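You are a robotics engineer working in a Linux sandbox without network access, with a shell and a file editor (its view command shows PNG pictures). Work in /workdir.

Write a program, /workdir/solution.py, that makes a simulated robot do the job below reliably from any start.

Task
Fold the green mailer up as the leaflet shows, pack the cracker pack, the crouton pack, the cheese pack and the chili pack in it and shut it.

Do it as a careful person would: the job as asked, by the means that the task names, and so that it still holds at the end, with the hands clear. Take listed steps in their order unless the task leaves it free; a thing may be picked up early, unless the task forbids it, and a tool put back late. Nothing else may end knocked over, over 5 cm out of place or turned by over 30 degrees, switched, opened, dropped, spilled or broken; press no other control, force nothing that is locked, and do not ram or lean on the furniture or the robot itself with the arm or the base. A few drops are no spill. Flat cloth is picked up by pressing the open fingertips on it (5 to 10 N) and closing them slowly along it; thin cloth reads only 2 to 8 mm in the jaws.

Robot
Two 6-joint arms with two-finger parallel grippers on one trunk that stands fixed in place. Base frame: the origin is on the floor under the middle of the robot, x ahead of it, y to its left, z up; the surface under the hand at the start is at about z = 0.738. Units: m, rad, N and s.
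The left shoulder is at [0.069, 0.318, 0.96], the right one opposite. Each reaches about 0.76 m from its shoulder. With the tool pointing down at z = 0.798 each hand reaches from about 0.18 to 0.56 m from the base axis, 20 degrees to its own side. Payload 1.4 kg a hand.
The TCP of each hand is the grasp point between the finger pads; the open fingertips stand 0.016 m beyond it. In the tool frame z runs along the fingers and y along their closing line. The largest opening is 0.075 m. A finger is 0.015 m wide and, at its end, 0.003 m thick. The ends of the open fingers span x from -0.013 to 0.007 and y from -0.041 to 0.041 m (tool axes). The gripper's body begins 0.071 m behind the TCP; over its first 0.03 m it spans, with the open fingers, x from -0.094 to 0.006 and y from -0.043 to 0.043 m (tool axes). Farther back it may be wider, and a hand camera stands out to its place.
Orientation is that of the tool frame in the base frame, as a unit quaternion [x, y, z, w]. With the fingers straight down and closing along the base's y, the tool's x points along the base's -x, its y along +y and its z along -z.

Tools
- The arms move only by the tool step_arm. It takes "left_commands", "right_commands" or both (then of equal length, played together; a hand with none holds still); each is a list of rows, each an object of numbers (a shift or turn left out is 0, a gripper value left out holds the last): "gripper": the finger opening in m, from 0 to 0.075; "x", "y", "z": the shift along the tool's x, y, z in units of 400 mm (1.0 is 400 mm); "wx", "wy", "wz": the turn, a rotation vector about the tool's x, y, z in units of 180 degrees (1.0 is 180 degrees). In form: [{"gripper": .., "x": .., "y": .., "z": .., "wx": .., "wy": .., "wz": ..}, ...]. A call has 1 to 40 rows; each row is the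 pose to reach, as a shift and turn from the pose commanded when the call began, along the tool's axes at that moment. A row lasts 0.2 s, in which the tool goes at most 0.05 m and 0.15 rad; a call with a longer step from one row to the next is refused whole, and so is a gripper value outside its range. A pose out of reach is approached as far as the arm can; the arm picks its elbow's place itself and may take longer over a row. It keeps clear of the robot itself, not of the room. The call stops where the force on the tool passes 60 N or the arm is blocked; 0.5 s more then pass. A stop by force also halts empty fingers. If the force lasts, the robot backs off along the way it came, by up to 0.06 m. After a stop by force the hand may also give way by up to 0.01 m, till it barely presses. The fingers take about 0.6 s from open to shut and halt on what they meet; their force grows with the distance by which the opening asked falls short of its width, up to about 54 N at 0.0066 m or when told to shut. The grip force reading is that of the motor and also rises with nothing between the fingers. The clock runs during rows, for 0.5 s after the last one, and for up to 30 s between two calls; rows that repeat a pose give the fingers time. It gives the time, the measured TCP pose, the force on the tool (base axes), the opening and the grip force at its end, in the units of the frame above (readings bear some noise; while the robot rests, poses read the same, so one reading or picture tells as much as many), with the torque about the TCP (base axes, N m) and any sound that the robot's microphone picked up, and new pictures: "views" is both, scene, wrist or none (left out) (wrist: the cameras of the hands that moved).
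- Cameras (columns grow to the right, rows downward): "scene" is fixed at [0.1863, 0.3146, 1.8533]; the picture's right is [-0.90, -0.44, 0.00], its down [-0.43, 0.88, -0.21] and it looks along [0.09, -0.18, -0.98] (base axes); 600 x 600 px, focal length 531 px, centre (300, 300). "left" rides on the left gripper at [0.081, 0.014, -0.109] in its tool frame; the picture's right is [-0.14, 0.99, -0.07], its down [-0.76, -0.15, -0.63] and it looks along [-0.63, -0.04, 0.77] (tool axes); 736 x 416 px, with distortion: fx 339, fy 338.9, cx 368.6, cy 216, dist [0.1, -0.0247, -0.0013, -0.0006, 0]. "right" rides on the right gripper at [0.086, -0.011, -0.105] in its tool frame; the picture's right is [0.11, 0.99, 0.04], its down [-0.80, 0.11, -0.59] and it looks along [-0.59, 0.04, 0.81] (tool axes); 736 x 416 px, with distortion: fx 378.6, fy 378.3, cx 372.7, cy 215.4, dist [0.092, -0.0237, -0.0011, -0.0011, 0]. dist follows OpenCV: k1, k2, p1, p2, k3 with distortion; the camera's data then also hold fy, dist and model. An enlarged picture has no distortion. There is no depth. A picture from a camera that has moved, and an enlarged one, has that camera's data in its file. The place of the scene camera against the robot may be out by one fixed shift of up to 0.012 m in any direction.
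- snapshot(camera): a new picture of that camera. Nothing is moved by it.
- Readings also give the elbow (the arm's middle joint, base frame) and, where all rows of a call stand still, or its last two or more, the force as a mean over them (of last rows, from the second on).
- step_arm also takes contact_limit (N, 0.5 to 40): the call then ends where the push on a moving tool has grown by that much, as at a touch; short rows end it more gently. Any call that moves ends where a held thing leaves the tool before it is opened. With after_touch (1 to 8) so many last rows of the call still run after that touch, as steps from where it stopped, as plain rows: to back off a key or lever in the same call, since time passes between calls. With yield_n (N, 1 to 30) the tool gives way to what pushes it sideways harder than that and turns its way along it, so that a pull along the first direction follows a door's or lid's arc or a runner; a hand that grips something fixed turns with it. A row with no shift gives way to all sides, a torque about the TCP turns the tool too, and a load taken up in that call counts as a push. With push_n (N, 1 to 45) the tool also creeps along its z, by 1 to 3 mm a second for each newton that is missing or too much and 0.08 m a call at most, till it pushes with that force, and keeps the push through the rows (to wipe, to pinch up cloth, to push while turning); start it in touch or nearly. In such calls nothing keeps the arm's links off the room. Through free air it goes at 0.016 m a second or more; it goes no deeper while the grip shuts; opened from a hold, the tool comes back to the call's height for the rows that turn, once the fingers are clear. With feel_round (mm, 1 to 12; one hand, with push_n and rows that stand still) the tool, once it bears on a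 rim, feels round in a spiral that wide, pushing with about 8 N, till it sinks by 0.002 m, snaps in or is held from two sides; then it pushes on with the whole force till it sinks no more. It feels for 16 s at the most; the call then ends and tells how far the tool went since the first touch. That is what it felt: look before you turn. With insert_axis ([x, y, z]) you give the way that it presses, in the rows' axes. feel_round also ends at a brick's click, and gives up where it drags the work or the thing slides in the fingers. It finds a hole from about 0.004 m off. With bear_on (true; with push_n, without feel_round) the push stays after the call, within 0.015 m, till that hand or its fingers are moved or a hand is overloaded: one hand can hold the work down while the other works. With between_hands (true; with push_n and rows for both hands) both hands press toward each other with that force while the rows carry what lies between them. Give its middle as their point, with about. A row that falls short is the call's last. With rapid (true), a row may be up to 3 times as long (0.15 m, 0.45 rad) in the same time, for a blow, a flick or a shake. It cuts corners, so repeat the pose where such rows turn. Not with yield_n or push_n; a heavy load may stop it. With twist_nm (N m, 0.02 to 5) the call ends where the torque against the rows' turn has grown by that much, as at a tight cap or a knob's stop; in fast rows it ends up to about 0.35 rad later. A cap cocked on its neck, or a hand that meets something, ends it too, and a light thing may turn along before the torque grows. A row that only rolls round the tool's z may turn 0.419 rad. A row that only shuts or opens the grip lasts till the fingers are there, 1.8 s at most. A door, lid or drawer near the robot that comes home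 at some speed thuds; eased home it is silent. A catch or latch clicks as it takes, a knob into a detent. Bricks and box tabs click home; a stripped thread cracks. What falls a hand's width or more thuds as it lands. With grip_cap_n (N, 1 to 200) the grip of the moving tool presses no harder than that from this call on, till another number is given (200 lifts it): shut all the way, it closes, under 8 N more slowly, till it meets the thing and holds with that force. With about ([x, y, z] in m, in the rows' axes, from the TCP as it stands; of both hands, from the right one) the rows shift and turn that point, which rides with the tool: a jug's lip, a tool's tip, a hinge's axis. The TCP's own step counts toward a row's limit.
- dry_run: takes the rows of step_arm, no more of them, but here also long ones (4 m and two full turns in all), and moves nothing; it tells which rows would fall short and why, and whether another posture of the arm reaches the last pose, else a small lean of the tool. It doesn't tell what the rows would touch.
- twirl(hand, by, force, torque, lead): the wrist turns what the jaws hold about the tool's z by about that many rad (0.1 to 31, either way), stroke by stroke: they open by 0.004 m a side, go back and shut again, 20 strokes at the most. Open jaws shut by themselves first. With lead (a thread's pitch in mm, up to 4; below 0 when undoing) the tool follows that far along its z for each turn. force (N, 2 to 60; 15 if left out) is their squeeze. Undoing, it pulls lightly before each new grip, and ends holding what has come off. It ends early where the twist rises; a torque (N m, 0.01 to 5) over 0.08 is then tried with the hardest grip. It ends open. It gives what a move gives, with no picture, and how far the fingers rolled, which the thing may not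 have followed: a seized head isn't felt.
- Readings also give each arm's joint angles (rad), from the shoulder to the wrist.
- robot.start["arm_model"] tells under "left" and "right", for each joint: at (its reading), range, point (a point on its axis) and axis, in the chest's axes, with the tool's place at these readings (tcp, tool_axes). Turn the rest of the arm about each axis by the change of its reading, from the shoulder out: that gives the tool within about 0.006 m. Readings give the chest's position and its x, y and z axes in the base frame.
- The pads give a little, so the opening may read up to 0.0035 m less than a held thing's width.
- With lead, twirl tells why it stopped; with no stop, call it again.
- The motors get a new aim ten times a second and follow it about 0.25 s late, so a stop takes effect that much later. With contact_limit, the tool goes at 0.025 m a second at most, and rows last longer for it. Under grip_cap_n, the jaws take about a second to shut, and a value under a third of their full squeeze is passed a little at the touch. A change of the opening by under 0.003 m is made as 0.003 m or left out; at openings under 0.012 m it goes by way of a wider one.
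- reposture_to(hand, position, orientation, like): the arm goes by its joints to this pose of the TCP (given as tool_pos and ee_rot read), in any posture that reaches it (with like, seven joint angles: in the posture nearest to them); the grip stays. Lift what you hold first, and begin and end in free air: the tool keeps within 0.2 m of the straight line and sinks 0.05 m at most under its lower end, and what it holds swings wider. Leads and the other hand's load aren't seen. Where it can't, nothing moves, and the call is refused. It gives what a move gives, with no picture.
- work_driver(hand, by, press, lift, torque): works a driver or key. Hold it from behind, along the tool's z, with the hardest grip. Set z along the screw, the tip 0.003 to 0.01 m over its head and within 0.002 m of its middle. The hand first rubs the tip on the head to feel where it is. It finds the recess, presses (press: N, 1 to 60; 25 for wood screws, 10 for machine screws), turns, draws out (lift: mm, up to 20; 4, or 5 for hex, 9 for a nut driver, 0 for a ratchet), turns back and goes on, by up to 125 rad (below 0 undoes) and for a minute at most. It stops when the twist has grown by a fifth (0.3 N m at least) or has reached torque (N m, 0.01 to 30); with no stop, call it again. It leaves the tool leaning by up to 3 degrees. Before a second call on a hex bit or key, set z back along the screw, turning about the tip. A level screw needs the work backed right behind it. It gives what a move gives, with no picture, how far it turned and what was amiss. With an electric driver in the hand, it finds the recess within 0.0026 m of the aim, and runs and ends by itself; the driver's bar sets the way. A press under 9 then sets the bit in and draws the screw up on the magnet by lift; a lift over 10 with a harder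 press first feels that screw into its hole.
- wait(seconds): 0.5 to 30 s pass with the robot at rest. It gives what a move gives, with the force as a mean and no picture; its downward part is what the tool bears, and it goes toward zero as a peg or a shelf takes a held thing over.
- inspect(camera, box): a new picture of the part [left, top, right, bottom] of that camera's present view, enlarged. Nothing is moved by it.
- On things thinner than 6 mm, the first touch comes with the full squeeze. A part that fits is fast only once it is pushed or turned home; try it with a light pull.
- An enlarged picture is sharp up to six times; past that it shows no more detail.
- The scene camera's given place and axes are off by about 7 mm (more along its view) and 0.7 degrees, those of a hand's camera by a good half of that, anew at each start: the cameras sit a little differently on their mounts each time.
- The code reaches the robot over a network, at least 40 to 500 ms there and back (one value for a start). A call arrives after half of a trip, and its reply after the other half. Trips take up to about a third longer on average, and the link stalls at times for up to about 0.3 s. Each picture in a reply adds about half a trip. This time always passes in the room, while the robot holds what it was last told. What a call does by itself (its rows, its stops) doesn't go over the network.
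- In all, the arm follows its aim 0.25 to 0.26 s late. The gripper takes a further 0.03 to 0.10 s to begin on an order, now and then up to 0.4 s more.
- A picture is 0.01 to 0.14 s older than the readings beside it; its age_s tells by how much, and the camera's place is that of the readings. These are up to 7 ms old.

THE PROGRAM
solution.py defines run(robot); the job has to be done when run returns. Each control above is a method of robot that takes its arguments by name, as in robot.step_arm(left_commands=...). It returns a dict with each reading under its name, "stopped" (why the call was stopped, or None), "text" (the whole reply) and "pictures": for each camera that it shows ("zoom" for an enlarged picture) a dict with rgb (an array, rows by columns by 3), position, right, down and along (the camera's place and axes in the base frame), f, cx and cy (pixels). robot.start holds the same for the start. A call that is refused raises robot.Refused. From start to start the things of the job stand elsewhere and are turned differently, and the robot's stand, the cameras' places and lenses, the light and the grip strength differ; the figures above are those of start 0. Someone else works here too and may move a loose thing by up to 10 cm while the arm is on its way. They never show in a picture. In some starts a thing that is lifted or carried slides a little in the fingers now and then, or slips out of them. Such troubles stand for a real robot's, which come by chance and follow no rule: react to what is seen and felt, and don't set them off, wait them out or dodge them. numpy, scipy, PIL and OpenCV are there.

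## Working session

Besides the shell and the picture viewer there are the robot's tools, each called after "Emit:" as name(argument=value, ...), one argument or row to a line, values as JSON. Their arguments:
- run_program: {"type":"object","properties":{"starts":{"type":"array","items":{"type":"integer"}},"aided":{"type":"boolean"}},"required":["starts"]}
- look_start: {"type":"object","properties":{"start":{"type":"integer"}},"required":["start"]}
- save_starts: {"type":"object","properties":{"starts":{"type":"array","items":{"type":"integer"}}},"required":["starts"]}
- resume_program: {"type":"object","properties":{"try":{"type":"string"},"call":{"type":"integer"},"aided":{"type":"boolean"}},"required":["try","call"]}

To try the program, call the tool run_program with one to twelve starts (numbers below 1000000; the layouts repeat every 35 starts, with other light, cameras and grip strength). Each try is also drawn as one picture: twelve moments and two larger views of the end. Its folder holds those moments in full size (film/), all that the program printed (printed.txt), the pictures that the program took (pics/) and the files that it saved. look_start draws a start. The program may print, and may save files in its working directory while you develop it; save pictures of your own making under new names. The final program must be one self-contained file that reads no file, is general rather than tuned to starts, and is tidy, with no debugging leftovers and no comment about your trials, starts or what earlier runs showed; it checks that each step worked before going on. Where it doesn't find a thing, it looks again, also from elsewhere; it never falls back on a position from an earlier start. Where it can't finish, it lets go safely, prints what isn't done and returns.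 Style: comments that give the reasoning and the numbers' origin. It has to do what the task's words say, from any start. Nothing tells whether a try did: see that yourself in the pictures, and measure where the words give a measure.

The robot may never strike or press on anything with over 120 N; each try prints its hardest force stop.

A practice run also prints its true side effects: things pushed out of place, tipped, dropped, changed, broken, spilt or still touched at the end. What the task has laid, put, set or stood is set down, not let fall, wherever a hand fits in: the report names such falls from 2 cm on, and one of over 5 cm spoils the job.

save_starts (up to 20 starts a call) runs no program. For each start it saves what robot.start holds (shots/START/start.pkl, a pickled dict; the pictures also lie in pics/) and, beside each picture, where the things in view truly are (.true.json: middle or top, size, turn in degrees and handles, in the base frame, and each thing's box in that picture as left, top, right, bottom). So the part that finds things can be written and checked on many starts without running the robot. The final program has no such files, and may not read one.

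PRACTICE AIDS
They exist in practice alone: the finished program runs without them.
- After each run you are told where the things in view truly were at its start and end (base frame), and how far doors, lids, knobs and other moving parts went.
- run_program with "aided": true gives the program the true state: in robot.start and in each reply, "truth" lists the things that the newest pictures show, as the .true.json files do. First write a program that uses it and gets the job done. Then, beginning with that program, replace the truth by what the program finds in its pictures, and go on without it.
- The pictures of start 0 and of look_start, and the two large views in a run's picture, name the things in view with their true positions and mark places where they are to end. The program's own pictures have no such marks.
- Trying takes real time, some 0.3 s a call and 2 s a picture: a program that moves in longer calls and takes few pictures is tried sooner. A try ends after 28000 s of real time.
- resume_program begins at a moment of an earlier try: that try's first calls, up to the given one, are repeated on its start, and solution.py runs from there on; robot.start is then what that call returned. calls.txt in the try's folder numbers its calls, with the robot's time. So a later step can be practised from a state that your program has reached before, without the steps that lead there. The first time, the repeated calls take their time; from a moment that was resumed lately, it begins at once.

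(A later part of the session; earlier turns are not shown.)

```bash
cd /workdir; ls; ls src dev; wc -l src/*.py
```

```text
dev
pics
runs
shots
solution.py
src
start0
tmp
dev:
base0.py
build.py
dry.py
dry2.py
dry3.py
dry_steps.py
drylib.py
e1.py
e2.py
e3.py
e4.py
e5.py
e6.py
e63.py
e79.py
e80.py
ed.py
f1.py
f2.py
f3.py
full.py
g1.py
g2.py
g3.py
g4.py
g5.py
g6.py
g7.py
g8.py
geom.py
h1.py
h2.py
h3.py
h4.py
h5.py
hook.py
kin0.py
lg.sh
lk.py
mont.py
sec.sh
sum.sh

src:
a_core.py
b_vision.py
c_setup.py
d_fold.py
e_pack.py
f_shut.py
   324 src/a_core.py
   462 src/b_vision.py
   476 src/c_setup.py
   453 src/d_fold.py
    86 src/e_pack.py
   193 src/f_shut.py
  1994 total
```

```bash
cd /workdir; cat src/a_core.py
```

```text
"""Folds the green mailer, packs the four packs in it and shuts it.

Lengths are in mm, forces in N and angles in degrees (joint angles in rad).
"""
import re
from contextlib import suppress
from copy import copy
from dataclasses import dataclass, replace
from functools import partial
from itertools import product

import cv2
import numpy as np
from scipy.optimize import least_squares
from scipy.spatial.transform import Rotation

LEFT, RIGHT = -1, 1                    # sides, as the sign of the mailer's X
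SIDE_NAME = {LEFT: "left", RIGHT: "right"}
UP = np.array([0.0, 0.0, 1.0])


class Trouble(Exception):
    """A step can't be brought to its end."""


def turn(vector):
    """Rotation matrix of a rotation vector in rad."""
    return cv2.Rodrigues(np.array(vector, float))[0]


def turn_of(matrix):
    """Rotation vector in rad of a rotation matrix."""
    return Rotation.from_matrix(matrix).as_rotvec()


def rx(angle):
    return turn([np.radians(angle), 0, 0])


def ry(angle):
    return turn([0, np.radians(angle), 0])


def rz(angle):
    return turn([0, 0, np.radians(angle)])


def cos(angle):
    return np.cos(np.radians(angle))


def sin(angle):
    return np.sin(np.radians(angle))


def heading(vector):
    return np.degrees(np.arctan2(vector[1], vector[0]))


def wrap(angle, period=360):
    return (angle + period / 2) % period - period / 2


def downward(camera_heading):
    """Tool axes with the fingers straight down and the camera's side at this heading."""
    return rz(camera_heading) @ np.diag([1.0, -1.0, -1.0])


# ---------------------------------------------------------------- the arms

# Link lengths and joint ranges as in robot.start["arm_model"], the ranges less 2 degrees.
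SHOULDER_OUT, UPPER_ARM, FOREARM, WRIST_LINK, ELBOW_BEND = 20.0, 264.0, 252.3, 74.0, 0.2402
WRIST_TO_TIP = np.array([44.0, 0.0, 182.2])
TCP_TO_TIP = np.array([0.0, 0.0, 16.0])
RAIL = np.array([6.0, 0.0, -87.0])     # the edge of the rail that the fingers run on, from the tip
JOINT_LOW = np.array([-2.5, -1.536, 0.33, -1.536, -1.536, -2.059])
JOINT_HIGH = np.array([2.5, 2.059, 3.054, 1.536, 1.536, 2.059])
# The joints act as springs toward their command (N mm per rad: motor torque over lag), so
# a force at the fingertips is made by commanding the joints that much past where they are.
JOINT_SPRING = np.array([78.0, 75.0, 75.0, 10.5, 10.5, 10.5]) * 1000
# What the readings leave out, with its likely size: the joints' zeros, their flex per metre
# of lever under the hand's weight, and the shift and turn of the shoulder and of the camera.
ERROR_SIZE = np.repeat([0.035, 0.035, 0.03, 0.03, 5.0, 0.012, 3.0, 0.008], 3)


def hand_shape(opening, margin):
    """Corners of the two fingers, their rail, the wrist and the camera: tool axes, from the tip."""
    def solid(*cuts):
        return np.array([(x, y, z + margin) for z, left, right, near, far in cuts
                         for x in (left - margin, right + margin)
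                         for y in (near - margin, far + margin)])

    inner = opening / 2
    finger = solid((0, -5, 6, inner, inner + 3), (-70, -93, 6, inner, inner + 23),
                   (-87, -93, 6, inner, inner + 23))
    return (finger, finger * (1, -1, 1), solid((-87, -97, 6, -43, 43), (-104, -97, 6, -43, 43)),
            solid((-104, -73, -15, -29, 29), (-150, -104, 16, -60, 60), (-250, -104, 16, -60, 60)),
            solid((-105, 65, 100, -20, 20), (-140, 65, 100, -20, 20)))


@dataclass
class Aim:
    """Where the middle of the fingertips shall be, and the force they shall exert there."""
    tip: np.ndarray
    axes: np.ndarray
    force: np.ndarray = (0.0, 0.0, 0.0)
    grip: float = 0.0                  # opening
    pace: float = 30.0                 # travel per row of 0.2 s
    swing: bool = False                # go evenly by the joints, not in a straight line
    at: np.ndarray = (0.0, 0.0, 0.0)   # where on the hand the force acts, if not at the tips

    def shifted(self, by, **changes):
        return replace(self, tip=self.tip + by, **changes)


class Arm:
    """Kinematics of one arm, both as the readings have it and as it truly stands."""

    def __init__(self, side):
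        self.side, self.name = side, SIDE_NAME[side]
        self.shoulder = np.array([60.0, -300.0 * side, 960.0])
        self.error, self.trim = np.zeros(len(ERROR_SIZE)), np.zeros(6)
        self.read = self.width = self.squeeze = None
        self.sent = self.aim = self.adrift = self.lost_at = None

    def chain(self, q, at=(0, 0, 0)):
        """Tip and tool axes as read at joint angles q, and a hand's point's speed per joint."""
        plane = turn([0, 0, q[0]])
        place = self.shoulder + plane[:, 0] * SHOULDER_OUT
        pivots, spindles = [self.shoulder], [UP] + [plane[:, 1]] * 3
        for length, pitch in ((UPPER_ARM, q[1]), (FOREARM, q[1] + q[2] - ELBOW_BEND),
                              (WRIST_LINK, sum(q[1:4]))):
            pivots.append(place)
            place = place + length * (plane[:, 0] * np.sin(pitch) + UP * np.cos(pitch))
        wrist = plane @ turn([0, sum(q[1:4]), 0]) @ turn([q[4], 0, 0])
        axes = wrist @ turn([0, 0, q[5]])
        tip = place + axes @ WRIST_TO_TIP
        spindles += [wrist[:, 0], wrist[:, 2]]
        return tip, axes, np.cross(spindles, tip + axes @ at - np.array(pivots + [place, place]))

    def solve(self, tip, axes):
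        """The inverse of chain. Out of reach, the elbow's angle comes out below its range."""
        wrist = tip - axes @ WRIST_TO_TIP - self.shoulder
        bearing = np.arctan2(wrist[1], wrist[0])
        local = turn([0, 0, -bearing]) @ axes
        pitch = np.arctan2(local[0, 2], local[2, 2]) % (2 * np.pi)
        out = np.hypot(*wrist[:2]) - SHOULDER_OUT - WRIST_LINK * np.sin(pitch)
        up = wrist[2] - WRIST_LINK * np.cos(pitch)
        stretch = (out ** 2 + up ** 2 - UPPER_ARM ** 2 - FOREARM ** 2) / (2 * UPPER_ARM * FOREARM)
        bend = np.arccos(np.clip(stretch, -1, 1))
        lift = np.arctan2(out, up) - np.arctan2(FOREARM * np.sin(bend),
                                                UPPER_ARM + FOREARM * np.cos(bend))
        elbow = bend + ELBOW_BEND
        return np.array([bearing, lift, elbow, pitch - lift - elbow,
                         -np.arcsin(np.clip(local[1, 2], -1, 1)),
                         np.arctan2(local[1, 0], local[1, 1])])

    def slack(self, q):
        """How far the joints truly stand from their readings q."""
        return self.error[:6] - self.error[6:12] * self.chain(q)[2][:, 2] / 1000

    def place(self, q=None):
        """True tip and tool axes at the readings q (the latest if left out)."""
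        q = self.read if q is None else q
        tip, axes, _ = self.chain(q + self.slack(q))
        lean = turn(self.error[15:18])
        return self.shoulder + self.error[12:15] + lean @ (tip - self.shoulder), lean @ axes

    def camera(self, q, position, axes):
        """True place and axes of the hand's camera from those that its picture gives."""
        read_tip, read_axes, _ = self.chain(q)
        tip, tool = self.place(q)
        return (tip + tool @ ((position - read_tip) @ read_axes + self.error[18:21]),
                tool @ turn(self.error[21:24]) @ read_axes.T @ axes)

    def command(self, aim):
        """Joint angles to command for an aim."""
        lean = turn(self.error[15:18])
        q = self.solve(self.shoulder + (aim.tip - self.shoulder - self.error[12:15]) @ lean,
                       lean.T @ aim.axes)
        return (q - self.slack(q - self.error[:6]) + self.trim
                + self.chain(q, aim.at)[2] @ aim.force / JOINT_SPRING)

    def margin(self, *aims):
        """The least room (rad) that these aims leave to the end of a joint's range."""
        q = np.array([self.command(aim) for aim in aims])
        return min((q - JOINT_LOW).min(), (JOINT_HIGH - q).min())

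    def rows_to(self, aim):
        """How many rows the way from the present aim to this one takes."""
        q0, q1 = self.command(self.aim), self.command(aim)
        (tip0, axes0, _), (tip1, axes1, _) = self.chain(q0), self.chain(q1)
        angle = max(np.linalg.norm(turn_of(axes0.T @ axes1)), np.abs(q1 - q0).max() / 1.5)
        return int(max(np.linalg.norm(tip1 - tip0) / aim.pace, angle / 0.12)) + 1

    def between(self, aim, share):
        """The TCP pose to send at this share of the way from the present aim to this one."""
        old = self.aim
        if aim.swing:
            q = (1 - share) * self.command(old) + share * self.command(aim)
        else:
            q = self.command(Aim(old.tip + share * (aim.tip - old.tip),
                                 old.axes @ turn(share * turn_of(old.axes.T @ aim.axes)),
                                 old.force + share * np.subtract(aim.force, old.force),
                                 at=old.at + share * np.subtract(aim.at, old.at)))
        tip, axes, _ = self.chain(np.clip(q, JOINT_LOW, JOINT_HIGH))
        return tip - axes @ TCP_TO_TIP, axes


class Rig:
    """The robot, moved by aims. Rows are relative, so it keeps count of what it has sent."""

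    def __init__(self, robot):
        self.robot = robot
        self.arms = {side: Arm(side) for side in (LEFT, RIGHT)}
        self.clicks = 0
        self.note(robot.start)
        for arm in self.arms.values():
            self.adopt(arm)

    def note(self, reply):
        self.clicks += str(reply.get("heard")).count("click")
        for arm in self.arms.values():
            axes = Rotation.from_quat(reply[arm.name + "_ee_rot"]).as_matrix()
            tip = 1000 * np.array(reply[arm.name + "_tool_pos"]) + axes @ TCP_TO_TIP
            arm.read, arm.width = arm.solve(tip, axes), 1000 * reply[arm.name + "_width"]
            arm.squeeze = reply[arm.name + "_grasp_force"]
        return reply

    @staticmethod
    def adopt(arm, q=None):
        """Takes the joint angles q, or else those at which the arm stands, as its command."""
        arm.aim = Aim(*arm.place(q), grip=arm.aim.grip if arm.aim else arm.width)
        arm.trim *= 0
        arm.sent, arm.adrift = arm.between(arm.aim, 1), True

    def anchor(self, side):
        """In free air, command the present aim outright, which puts the count right."""
        arm = self.arms[side]
        try:
            if arm.adrift:
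                self.note(self.robot.reposture_to(
                    hand=arm.name, position=(arm.sent[0] / 1000).tolist(),
                    orientation=Rotation.from_matrix(arm.sent[1]).as_quat().tolist()))
            arm.adrift = False
        except self.robot.Refused:
            pass

    def settle(self, side):
        """Friction and weight leave a free hand up to 7 mm off its aim; this trims that out."""
        arm = self.arms[side]
        for _ in range(3):
            if np.linalg.norm(arm.place()[0] - arm.aim.tip) < 1.5:
                break
            arm.trim = np.clip(arm.command(arm.aim) - arm.read, -0.025, 0.025)
            self.go(side, arm.aim)

    def wait(self, seconds):
        self.note(self.robot.wait(seconds=seconds))

    def go(self, side, *aims, **options):
        return self.move({side: aims}, **options)

    def move(self, paths, **options):
        """Leads the hands through their lists of aims, in step. False if they were stopped."""
        arms = [self.arms[side] for side in paths]
        track, stages = [[(*arm.sent, arm.aim.grip) for arm in arms]], [0]
        for i in range(max(map(len, paths.values()))):
            pairs = [(arm, paths[arm.side][min(i, len(paths[arm.side]) - 1)]) for arm in arms]
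            for arm, aim in pairs:
                arm.trim *= not aim.swing
            least = max(arm.rows_to(aim) for arm, aim in pairs)
            for count in range(least, 4 * least + 4):
                leg = [[(*arm.between(aim, k / count), aim.grip) for arm, aim in pairs]
                       for k in range(1, count + 1)]
                # A row may go 50 mm and 0.15 rad.
                if all(np.linalg.norm(b[0] - a[0]) < 48 and np.trace(a[1].T @ b[1]) > 2.979
                       for old, new in zip(track[-1:] + leg, leg) for a, b in zip(old, new)):
                    break
            else:
                raise Trouble("an arm has no smooth way to where it is needed")
            track += leg
            stages += [i] * count
            for arm, aim in pairs:
                arm.aim = replace(aim, swing=False)
        for first in range(1, len(track), 40):
            commands = {}
            for arm, poses in zip(arms, zip(*track[first:first + 40])):
                start, frame = arm.sent
                commands[arm.name + "_commands"] = [
                    dict(zip(("x", "y", "z", "wx", "wy", "wz", "gripper"), map(float, (
                        *(tcp - start) @ frame / 400, *turn_of(frame.T @ axes) / np.pi,
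                        np.clip(grip, 0, 75) / 1000)))) for tcp, axes, grip in poses]
                arm.sent = poses[-1][:2]
            reply = self.note(self.robot.step_arm(**commands, **options))
            # After a stop the command is where the arm stands; after a row that would meet the
            # robot itself, it is about that row.
            short = re.search(r"out of reach[^:]*: rows? (\d+)", reply["text"])
            if short or reply["stopped"]:
                for arm, (tcp, axes, _) in zip(arms, track[first + int(short[1]) - 2 if short else 0]):
                    self.adopt(arm, short and arm.solve(tcp + axes @ TCP_TO_TIP, axes))
                    self.anchor(arm.side)
                # The robot stops where it loses a thing, or where a panel slides off one finger.
                row = re.search(r"stopped in row (\d+).*left the tool", reply["text"])
                if not row:
                    return False
                for arm in arms:
                    arm.lost_at = arm.place()[0]
                stage = stages[first + int(row[1]) - 1]
                return self.move({side: path[stage:] or path[-1:] for side, path in paths.items()},
                                 **options)
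        return True

    def view(self, side, box=None):
        """A picture by that hand's camera, or the enlarged part box of it."""
        arm = self.arms[side]
        if box is None:
            return View(self.robot.snapshot(camera=arm.name)["pictures"][arm.name], arm)
        return View(self.robot.inspect(camera=arm.name, box=box)["pictures"]["zoom"], arm)

    def overview(self):
        return View(self.robot.snapshot(camera="scene")["pictures"]["scene"])
```

```bash
cd /workdir; cat src/c_setup.py
```

```text
# ---------------------------------------------------------------- getting ready

CAMERA = np.array([83.0, 0.0, -123.0])           # of a hand: tool axes, from the tip
SIGHT = 30.0       # the angle from the fingers' line at which it sees best between them
NOMINAL_TABLE = 738.0
WORK_X = 395       # of the middle of the floor: there the arms have most room for every fold
PACK_GRIP = 1.5    # ample for a thin carton of a few grams, which 10 N would crush
# The ways to hold a pack, the best first: how far the hand leans to its camera's side, and
# whether it grips the ends. Leaning farther, the camera or the fingers' slope meets the table.
ANY_HOLD = tuple(product((20, 10, 30, 0, 38, -15, 45, -28), (False, True)))


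def plan_pushes(blank, goal, table):
    """A few pushes on its edges that bring the flat blank to the goal: (point, way, poses).

    A fingertip slides on the board as easily as the board on the table, so it can't be dragged.
    Pushed slowly, its middle (60 mm toward the lid) goes along the force, and it turns by the
    force's lever over the square of its radius of gyration (150 mm). Places are complex here."""
    def pose_of(thing):
        return complex(*thing.at(0, 60, 0)[:2]), np.exp(1j * np.radians(thing["yaw"]))

    def miss(place, spin):
        return np.hypot(abs(place - end), 170 * np.angle(spin / end_spin))

    edges = [(233.8, 180), (233.8 + 50j, 180), (205 + 59.5j, -90), (205 - 59.5j, 90),
             (159.5 + 95j, 180), (159.5 - 95j, 180), (30 - 126.4j, 90), (85 - 126.4j, 90),
             (146 + 205j, 180), (87.7 + 278j, 180), (45 + 309.6j, -90)]
    edges += [(-np.conj(point), 180 - normal) for point, normal in edges]
    points, ways = np.array([(point - 60j, np.exp(1j * np.radians(normal + slant)))
                             for point, normal in edges for slant in (-14, 0, 14)]).T[..., None]
    curl = (np.conj(points) * ways).imag / 150 ** 2 + 1e-9
    spins = np.exp(1j * curl * np.r_[0:40:8, 40:161:15] / abs(ways + 1j * curl * points))
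    shifts = ways * (spins - 1) / (1j * curl)
    hull = cv2.convexHull(np.float32(CORNERS[:, :2]))[:, 0] @ (1, 1j) - 60j
    ahead = np.exp(-1j * np.radians(table.yaw))
    (end, end_spin), start = pose_of(goal), pose_of(blank)
    # It may come within 5 mm of the leaflet, or stay as near as it is.
    limit = max(table.leaflet - 5, ((start[0] + start[1] * hull) * ahead).real.max() + 1)
    beam, best = [(*start, [])], (miss(*start), [])
    for depth in range(1, 7):
        place, spin = np.array([state[:2] for state in beam]).T[..., None, None]
        place, spin = place + spin * shifts, spin * spins
        finger = place + spin * (points - 12 * ways)
        depth_of = (finger * ahead).real
        allowed = ((finger.real > 205) & (depth_of < table.leaflet - 60)
                   & ((place * ahead).real > table.edge + 70)
                   & (((place[..., None] + spin[..., None] * hull) * ahead).real.max(-1) < limit))
        # All through a push, one arm reaches the finger's place, either on the table or off it.
        allowed = np.any([np.logical_and.accumulate(
            allowed & ground & (abs(abs(finger - shoulder) - 392) < 182), -1)
            for shoulder in (60 + 300j, 60 - 300j)
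            for ground in (depth_of > table.edge + 15, depth_of < table.edge - 35)], 0)
        misses = np.where(allowed, miss(place, spin), np.inf)
        misses[..., 0] = np.inf
        order = np.argsort(misses, None)[:np.isfinite(misses).sum()]
        if not len(order):
            break
        kinds = (np.round(place / 20) + 1000 * np.round(np.angle(spin) / 0.1)).flat[order]
        kept = order[np.sort(np.unique(kinds, return_index=True)[1])[:150]]
        beam = [(place[b, k, n], spin[b, k, n], beam[b][2] + [(k, place[b, k, :n + 1], spin[b, k, :n + 1])])
                for b, k, n in zip(*np.unravel_index(kept, misses.shape))]
        # One more push has to gain 7 mm, and a miss of 8 mm is as good as none.
        best = min(best, (max(miss(*beam[0][:2]), 8) + 7 * depth, beam[0][2]), key=lambda plan: plan[0])
    return [(np.array([points[k, 0].real, points[k, 0].imag + 60, 0]),
             np.array([ways[k, 0].real, ways[k, 0].imag, 0]),
             [blank.but(dict(x=p.real, y=p.imag, yaw=np.angle(s, deg=True)))
              for p, s in zip(places - 60j * turns, turns)]) for k, places, turns in best[1]]


class Bench:
    """The robot at its table: looking, calibrating, and moving the blank and the packs about."""

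    def __init__(self, robot):
        self.rig = Rig(robot)
        self.arms = self.rig.arms
        self.mailer = Mailer(x=400, z=NOMINAL_TABLE, yaw=-90)    # only where to look at first
        self.table, self.batches, self.packs = None, [], []
        self.load = None               # the hand that holds a pack, and the aim it took it up at

    def outlook(self, side, target=None):
        """The hand's place out of the way, from which its camera looks at the target."""
        target = self.mailer.at(0, 0, 30) if target is None else target
        camera = np.array([190.0, -265.0 * side, self.mailer["z"] + 310])
        ray = target - camera
        lean = np.clip(np.degrees(np.arctan2(np.hypot(*ray[:2]), -ray[2])) - SIGHT, 8, 60)
        axes = rz(np.clip(heading(ray), -80, 80)) @ ry(-lean) @ downward(180)
        return Aim(camera - axes @ CAMERA, axes, grip=75, swing=True, pace=40)

    def withdraw(self, target=None, sides=(LEFT, RIGHT)):
        self.rig.move({side: [self.outlook(side, target)] * 2 for side in sides})
        for side in sides:
            self.rig.anchor(side)

    def lookout(self, side, bearing):
        """A high place from which the hand's camera sweeps the table at a bearing outward."""
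        axes = rz(-side * bearing) @ downward(180)
        return Aim(self.arms[side].shoulder - 215 * axes[:, 0] + 20 * UP, axes, grip=75, swing=True, pace=40)

    def locate_blank(self):
        """Finds the flat blank anew, with whichever camera shows it."""
        for side, bearing in ((0, 0), (LEFT, -35), (RIGHT, -35), (LEFT, 15), (RIGHT, 15)):
            if side:
                self.rig.move({side: [self.lookout(side, bearing)], -side: [self.lookout(-side, 15)]})
            view = self.rig.view(side) if side else self.rig.overview()
            blank = find_blank(view, self.mailer["z"])
            if blank:
                self.mailer = blank.fitted([view], STANCE)
                return
        raise Trouble("the flat mailer is nowhere to be seen")

    def sighting_places(self, side, count):
        """Places from which the hand's camera sees the blank, in postures far apart."""
        arm, dice, aims = self.arms[side], np.random.default_rng(len(self.batches)), []
        bearing = heading(self.mailer.at(0, 0, 0) - arm.shoulder)
        for lean, tilt, roll, x, y, reach in dice.uniform((-10, -45, -95, -50, 0, 250),
                                                          (40, 45, 95, 50, 90, 420), (600, 6)):
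            axes = rz(bearing) @ ry(-lean) @ rx(tilt) @ downward(180 + roll)
            ray = axes @ (-sin(SIGHT), 0, cos(SIGHT))
            camera = self.mailer.at(x, y, 0) - reach * ray
            aim = Aim(camera - axes @ CAMERA, axes, grip=75, swing=True, pace=40)
            wrist = aim.tip - axes @ WRIST_TO_TIP
            # Well over the table, and clear of the leaflet, the robot's chest and the other arm.
            if (ray[2] < -0.62 and aim.tip[2] > self.mailer["z"] + 90 and arm.margin(aim) > 0.1
                    and all(200 < p[0] < 580 and side * p[1] < 190 for p in (aim.tip, camera, wrist))):
                aims.append(aim)
        postures = np.array([arm.command(aim) for aim in aims]) * (2, 2, 1.5, 1.5, 1.5, 0.7)
        chosen = [0]
        while len(chosen) < count:
            chosen.append(np.linalg.norm(postures[:, None] - postures[chosen], axis=-1).min(1).argmax())
        return [aims[i] for i in sorted(chosen, key=lambda i: postures[i, 5])]

    def calibrate(self, count):
        """Learns both arms' errors from pictures of the flat blank, which it also locates."""
        for _ in range(3):
            views = []
            for side in (LEFT, RIGHT):
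                self.rig.go(-side, self.lookout(-side, 45))
                for aim in self.sighting_places(side, count) + [self.outlook(side)]:
                    self.rig.go(side, aim, aim)
                    views.append(self.rig.view(side))
            self.rig.go(RIGHT, self.lookout(RIGHT, 15))
            # The fits are made twice: the second starts so near that it can't go astray.
            for _ in range(2):
                sightings = [(view, sight_blank(view, self.mailer)) for view in views]
                batch = [(view, *seen) for view, seen in sightings if seen]
                if batch:
                    self.mailer = calibrate(list(self.arms.values()), self.batches + [batch])
            batch = [(view, place, axes) for view, place, axes in batch
                     if np.linalg.norm(self.mailer.local(view.position + view.axes @ place)) < 4]
            # They disagree if someone has moved the blank meanwhile.
            if len(batch) >= 0.8 * len(views):
                self.batches.append(batch)
                return views
            self.locate_blank()
        raise Trouble("the hands' cameras don't agree on where the mailer lies")

    def survey(self):
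        """Calibrates the arms and maps the table."""
        self.rig.move({side: [self.lookout(side, 15)] for side in self.arms})
        for side in self.arms:
            self.rig.anchor(side)
        self.locate_blank()
        self.table = Table(self.calibrate(7) + self.sweep(), self.mailer)
        self.packs = self.table.packs
        self.take_stock()

    def sweep(self):
        """Views of the whole table."""
        views = []
        for bearings in ((55, -45), (15, -10), (-25, 25)):
            self.rig.move({side: [self.lookout(side, bearing)] * 2
                           for side, bearing in zip((LEFT, RIGHT), bearings)})
            views += [self.rig.view(side) for side in self.arms]
        self.withdraw(np.array([550, 0, self.mailer["z"]]))
        return views + [self.rig.view(side) for side in self.arms] + [self.rig.overview()]

    # ------------------------------------------------------------ laying the blank out

    def workplace(self):
        """Where the blank is best folded: between the arms, its lid away from them."""
        table, options = self.table, []
        for x in range(300, 530, 5):
            for y in range(-60, 61, 10):
                for yaw in range(-125, -54, 5):
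                    blank = self.mailer.but(dict(x=x, y=y, yaw=yaw))
                    ahead = blank.at(0, 0, 0) @ table.ahead + CORNERS @ (table.ahead @ blank.axes)
                    # The blank keeps off the leaflet, a hand fits between it and the chest, and
                    # the walls lie on the table where they are held down.
                    lacks = [12 - (table.leaflet - ahead.max()), (210 - blank.at(0, -126, 0)[0]) / 2]
                    lacks += [table.edge - blank.at(side * a, b, 0) @ table.ahead
                              for side in (LEFT, RIGHT) for a, b in ((0, -122), (100, -80), (235, 0))]
                    options.append((20 * np.maximum(lacks, 0).sum() + abs(x - WORK_X) + 1.5 * abs(y)
                                    + 6 * abs(yaw + 90), len(options), blank))
        return min(options)[2]

    def nudge_blank(self, point, way, poses):
        """Pushes the blank's edge at this point with a fingertip, so that it takes the poses."""
        def path(side, bearing, lean):
            aims = []
            for pose, back in [(poses[0], 16)] + [(pose, 3) for pose in poses]:
                tip = pose.at(*(point - back * way))
                tip -= 12 * UP * (tip @ self.table.ahead < self.table.edge - 15)   # an overhang droops
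                out = heading(tip - self.arms[side].shoulder)
                axes = rz(out) @ ry(-lean) @ rz(-out) @ pose.axes @ downward(heading(way) + bearing)
                aims.append(Aim(tip, axes, pose.axes @ way * 1.2 * bool(aims) - 2 * UP, pace=9))
            return min(self.arms[side].margin(*aims), 0.2) - lean / 300, side, aims

        # Any side of the fingers may lead but their sloping one, which would ride up.
        _, side, aims = max((path(side, bearing, lean) for side in self.arms for lean in (0, 10, 20)
                             for bearing in (90, -90, 45, -45, 0)), key=lambda option: option[0])
        self.rig.go(-side, self.lookout(-side, 15))
        self.come_down(side, aims[0], *aims)
        self.lift_off(side, 70 * UP)

    def come_down(self, side, *aims, height=90):
        """Brings the hand over the first aim, where the fingers take their opening, and on."""
        self.rig.go(side, aims[0].shifted(height * UP, force=0 * UP, swing=True, pace=40))
        self.rig.go(side, *[aims[0].shifted(10 * UP, force=0 * UP, pace=25)] * 2)
        self.rig.settle(side)
        return self.rig.go(side, *aims)

    def lift_off(self, side, by):
        """Takes the force off where the hand stands, so that it flicks nothing, and leaves."""
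        arm = self.arms[side]
        eased = Aim(*arm.place(), grip=arm.aim.grip, pace=10)
        self.rig.go(side, eased, eased.shifted(by * 0.2), eased.shifted(by, pace=30))

    def find_again(self):
        """Updates the flat blank's pose."""
        self.withdraw(self.mailer.at(0, 40, 0))
        views = [self.rig.view(side) for side in self.arms]
        guesses = [self.mailer] + [find_blank(view, self.mailer["z"]) for view in views]
        self.mailer = min((guess.fitted(views, STANCE) for guess in guesses if guess),
                          key=lambda blank: blank.mismatch(views))

    def lay_out(self):
        """Clears the workplace of packs and slides the blank there."""
        goal = self.workplace()
        for _ in range(25):
            pushes = plan_pushes(self.mailer, goal, self.table)
            if self.clear_way([pose for push in pushes for pose in push[2]] + [goal],
                              pushes[0][2] if pushes else [self.mailer]):
                self.find_again()
            elif pushes:
                self.nudge_blank(*pushes[0])
                self.find_again()
            else:
                break
        self.calibrate(5)

    # ------------------------------------------------------------ handling the packs

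    def in_tray(self, pack):
        return self.mailer["front wall"] > 0 and all(np.abs(self.mailer.local(pack.at(0, 0, 0)))[:2] < (110, 70))

    def grasps(self, pack, side, holds):
        """The aims for the best of these holds that the hand can take, its tips 5 mm off the ground.

        The jaws open 75 mm, so they clear the ends of a pack of up to 67."""
        def possible(aim):
            tips = [aim.tip + end * (aim.grip / 2 + 2) * aim.axes[:, 1] for end in (-1, 1)]
            return (self.arms[side].margin(aim, aim.shifted(60 * UP)) > 0.1
                    and (aim.tip + aim.axes @ CAMERA)[0] > 200      # the chest reaches to x = 160
                    and not any(self.mailer.in_way_of(aim.shifted(up * UP)) for up in (0, 40, 80))
                    and not any(other.covers(tip, 3) for tip in tips
                                for other in self.packs if other is not pack))

        for lean, endwise in holds:
            opening = min(pack["length" if endwise else "width"] + 12, 75) if self.in_tray(pack) else 75
            aims = [pack.aim((0, 0, 5 + BOARD * self.in_tray(pack)),
                             rz(end + 90 * endwise) @ ry(lean) @ downward(0), grip=opening)
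                    for end in (0, 180) if pack["length"] < 67 or not endwise or len(holds) == 1]
            if any(map(possible, aims)):
                return list(filter(possible, aims))
        return []

    def nearer_arm(self, pack):
        return LEFT if pack["y"] > 0 else RIGHT

    def reach_for(self, side, tip, **more):
        """An aim at this point with the fingers as steep as the arm's reach lets them be."""
        arm = self.arms[side]
        for lean in range(10, 66, 5):
            aim = Aim(tip, rz(heading(tip - arm.shoulder)) @ ry(-lean) @ downward(180 + side * 80), **more)
            if arm.margin(aim) > 0.05:
                break
        return aim

    def sight_pack(self, pack, side):
        """Updates the pack from the hand's present view; False if that doesn't show it."""
        others = [other for other in self.packs if other is not pack]
        found = packs_in(self.rig.view(side), pack["z"], [other for other in others if other["stowed"]])
        found = [seen for seen in found if distance(seen, pack) < 160
                 and all(distance(seen, other) > 35 for other in others if not other["stowed"])]
        if found:
            seen = min(found, key=lambda seen: distance(seen, pack))
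            # One that is partly hidden seems smaller, and may seem turned.
            if pack["whole"] and (pack["length"] > seen["length"] + 6 or pack["width"] > seen["width"] + 5):
                seen = dict(x=seen["x"], y=seen["y"], yaw=pack["yaw"] + wrap(
                    seen["yaw"] - pack["yaw"], 90 if seen["length"] < pack["width"] + 8 else 180))
            pack.update(seen, whole=pack["whole"] or seen["whole"])
        return bool(found)

    def stray_packs(self, known):
        """Searches the whole table for packs other than the known ones."""
        return [seen for seen in Table(self.sweep(), self.mailer).packs
                if distance(seen, self.mailer) > 85 and all(distance(seen, pack) > 45 for pack in known)]

    def approach(self, pack, side, holds):
        """Looks at the pack from over it, or else from farther off. False if it isn't seen."""
        if self.arms[-side].aim.tip[2] < pack["z"] + 150:
            self.withdraw(sides=[-side])
        grasps = self.grasps(pack, side, holds) or self.grasps(pack, side, ANY_HOLD)
        # From a hand that leans far to its camera's side, the pack's top shows only its gloss.
        over = next((aim for aim in grasps if aim.axes[2, 0] > -sin(25)),
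                    self.reach_for(side, pack.at(0, 0, PACK_HEIGHT), grip=75))
        over = over.shifted(over.axes @ (22, 0, -85))
        while self.mailer.in_way_of(over.shifted(-15 * UP)) or over.tip[2] < pack["z"] + 60:
            over = over.shifted(15 * UP)
        self.rig.go(side, replace(over, swing=True), over)
        if self.sight_pack(pack, side):
            return True
        self.withdraw(pack.at(0, 0, 0), [side])
        return self.sight_pack(pack, side)

    def shove(self, pack, side):
        """Slides a pack that can't be gripped where it lies toward free table in easy reach."""
        arm, options = self.arms[side], []
        for bearing in range(0, 360, 30):
            # The leaning fingers are laid over its edge, which they hook.
            way = pack.axes @ rz(bearing)[:, 0]
            rim = min(np.array([pack["length"], pack["width"]]) / 2 / np.abs(way @ pack.axes + 1e-6)[:2])
            hook = pack.at(0, 0, PACK_HEIGHT - 6) - (rim + 14) * way
            aims = [self.reach_for(side, hook + 30 * UP, swing=True, pace=20),
                    self.reach_for(side, hook, force=-1.5 * UP, pace=6),
                    self.reach_for(side, hook + 90 * way, force=way - 1.5 * UP, pace=8)]
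            spots = pack.at(0, 0, 0) + np.outer((25, 50, 75), way)
            lacks = [45 - self.table.clearance([self.mailer], spots), 50 - self.table.room(spots)]
            lacks += [2 * (95 - np.linalg.norm(spots - other.at(0, 0, 0), axis=1))
                      for other in self.packs if other is not pack]
            cost = (np.linalg.norm((spots[-1] - arm.shoulder)[:2] - (360, 0))
                    + 2 * np.maximum(lacks, 0).sum() + 1000 * max(-arm.margin(*aims), 0)
                    + 500 * sum(map(self.mailer.in_way_of, aims)))
            options.append((cost, bearing, aims))
        self.rig.go(side, *min(options)[2])
        self.lift_off(side, 70 * UP)

    def clasp(self, side, span):
        """Closes the jaws on a pack of about this span; tells whether they found it.

        They move by 3 mm at the least, which may add 10 N whatever their cap. So they open and
        close in turn, a millimetre farther each time, till they feel the pack."""
        arm = self.arms[side]
        for size in range(min(round(span) + 4, 69), round(span) - 8, -1):
            for opening in (size + 6, size + 0.5):
                self.rig.go(side, *[replace(arm.aim, grip=opening)] * 3, grip_cap_n=PACK_GRIP + 0.5)
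            if arm.squeeze > PACK_GRIP:
                return True
        return False

    def holds(self, side):
        return self.arms[side].squeeze > PACK_GRIP / 3

    def pick(self, pack, holds=ANY_HOLD):
        """Takes the pack up; returns the hand's side, and its aim in the pack's own frame."""
        for _ in range(16):
            side, before = self.nearer_arm(pack), copy(pack)
            arm = self.arms[side]
            if not self.approach(pack, side, holds):
                strays = self.stray_packs([other for other in self.packs if other is not pack])
                if not strays:
                    raise Trouble("a pack is no longer to be seen")
                found = min(strays, key=lambda seen: distance(seen, pack))
                pack.update({name: found[name] for name in STANCE})
                continue
            if distance(pack, before) > 15 or abs(wrap(pack["yaw"] - before["yaw"], 180)) > 15:
                continue
            grasps = self.grasps(pack, side, holds)
            if not grasps:
                if self.grasps(pack, side, ANY_HOLD):
                    self.set_aside(pack, [self.mailer])
                elif self.in_tray(pack):
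                    break
                else:
                    self.shove(pack, side)
                continue
            grasp = max(grasps, key=lambda aim: np.trace(aim.axes.T @ arm.aim.axes))
            hold = Aim(pack.local(grasp.tip), pack.axes.T @ grasp.axes)
            self.rig.go(side, grasp.shifted(60 * UP, swing=True), *[grasp.shifted(24 * UP, pace=20)] * 2)
            self.rig.settle(side)
            self.rig.go(side, replace(grasp, pace=10), grasp)
            # A finger that has come down on the pack stands 12 mm too high. One that bears on the
            # ground is eased, or its friction would be taken for the pack.
            lag = arm.place()[0][2] - grasp.tip[2]
            if 2 < lag < 8:
                self.rig.go(side, grasp.shifted(lag * UP))
            if lag < 8 and self.clasp(side, np.abs(hold.axes[:2, 1]) @ (pack["length"], pack["width"])):
                self.load, arm.lost_at = (side, arm.aim), None
                if self.carry(pack, side, arm.aim.shifted(15 * UP, pace=15)):
                    return side, hold
            self.rig.go(side, *[replace(arm.aim, grip=grasp.grip)] * 2, grasp.shifted(45 * UP))
        raise Trouble("a pack won't be picked up")

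    def carry(self, pack, side, *aims):
        """Leads the held pack along. False if it slips out; it is then to be sought there."""
        arm = self.arms[side]
        self.rig.go(side, *[replace(aim, grip=arm.aim.grip) for aim in aims])
        if not self.holds(side):
            pack["x"], pack["y"], _ = arm.place()[0] if arm.lost_at is None else arm.lost_at
            self.load = None
        return self.holds(side)

    def set_down(self, side, aim, opening, height=8):
        """Lowers the held pack toward this aim till it bears on something, and lets go.

        A free hand lags by up to 3 mm; 5 mm of lag are about 1 N more on the pack."""
        arm = self.arms[side]
        for up in range(height, -9, -4):
            self.rig.go(side, aim.shifted(up * UP, grip=arm.aim.grip, pace=12))
            if arm.place()[0][2] > arm.aim.tip[2] + 5:
                break
        self.rig.go(side, arm.aim.shifted(3 * UP, grip=opening))
        self.load = None
        self.rig.go(side, arm.aim, arm.aim.shifted(32 * UP, pace=10))

    def set_aside(self, pack, route):
        """Moves the pack to free table in easy reach, well off these poses of the mailer."""
        side, hold = self.pick(pack)
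        arm, grid = self.arms[side], self.table.grid
        reach = np.linalg.norm((grid - arm.shoulder)[..., :2], axis=-1)
        lacks = [(120 - self.table.clearance(route, grid)) / 2, 60 - self.table.room(grid),
                 reach - 500, 290 - reach, 320 - grid[..., 0]]
        lacks += [110 - np.linalg.norm(grid - other.at(0, 0, 0), axis=-1)
                  for other in self.packs if other is not pack]
        cost = 40 * np.maximum(lacks, 0).sum(0) + np.linalg.norm(grid[..., :2] - (420, -330 * side), axis=-1)
        # It is carried over the other packs, and over the tray's walls if it lay near them.
        height = 85 if self.mailer["front wall"] and distance(pack, self.mailer) < 200 else 35
        for spot, roll in product(grid.reshape(-1, 3)[np.argsort(cost, None)[:3000]], (0, 40, -40, 80, -80)):
            pack.update(x=spot[0], y=spot[1],
                        yaw=heading(arm.shoulder - spot) + roll - heading(hold.axes[:, 0]))
            aim = pack.aim(hold.tip, hold.axes)
            if arm.margin(aim, aim.shifted(90 * UP)) > 0.15:
                break
        pack["moves"] += 1
        if self.carry(pack, side, self.load[1].shifted(height * UP),
                      aim.shifted(height * UP, swing=True, pace=25), aim.shifted(20 * UP)):
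            self.set_down(side, aim, 75)
        self.rig.go(side, aim.shifted(90 * UP, grip=75))

    def take_stock(self):
        """Looks at each pack from near, which tells its size and that it is one."""
        for _ in range(3):
            for pack in [pack for pack in self.packs if not pack["sure"]]:
                side = self.nearer_arm(pack)
                for _ in range(3):
                    pack["sure"] = self.approach(pack, side, ANY_HOLD)
                    if pack["whole"] or not pack["sure"]:
                        break
                self.withdraw(sides=[side])
            self.packs = [pack for pack in self.packs if pack["sure"]]
            if len(self.packs) == 4:
                return
            self.packs += self.stray_packs(self.packs)
        raise Trouble("there aren't four packs to be seen")

    def clear_way(self, route, next_poses):
        """Sets the packs that lie near the blank's next poses aside, off all its route.

        Tells whether there were any."""
        near = [pack for pack in self.packs
                if pack["moves"] < 3 and self.table.clearance(next_poses, pack.at(0, 0, 0)) < 75]
        for pack in sorted(near, key=lambda pack: pack["x"]):
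            self.set_aside(pack, route)
        return bool(near)
```

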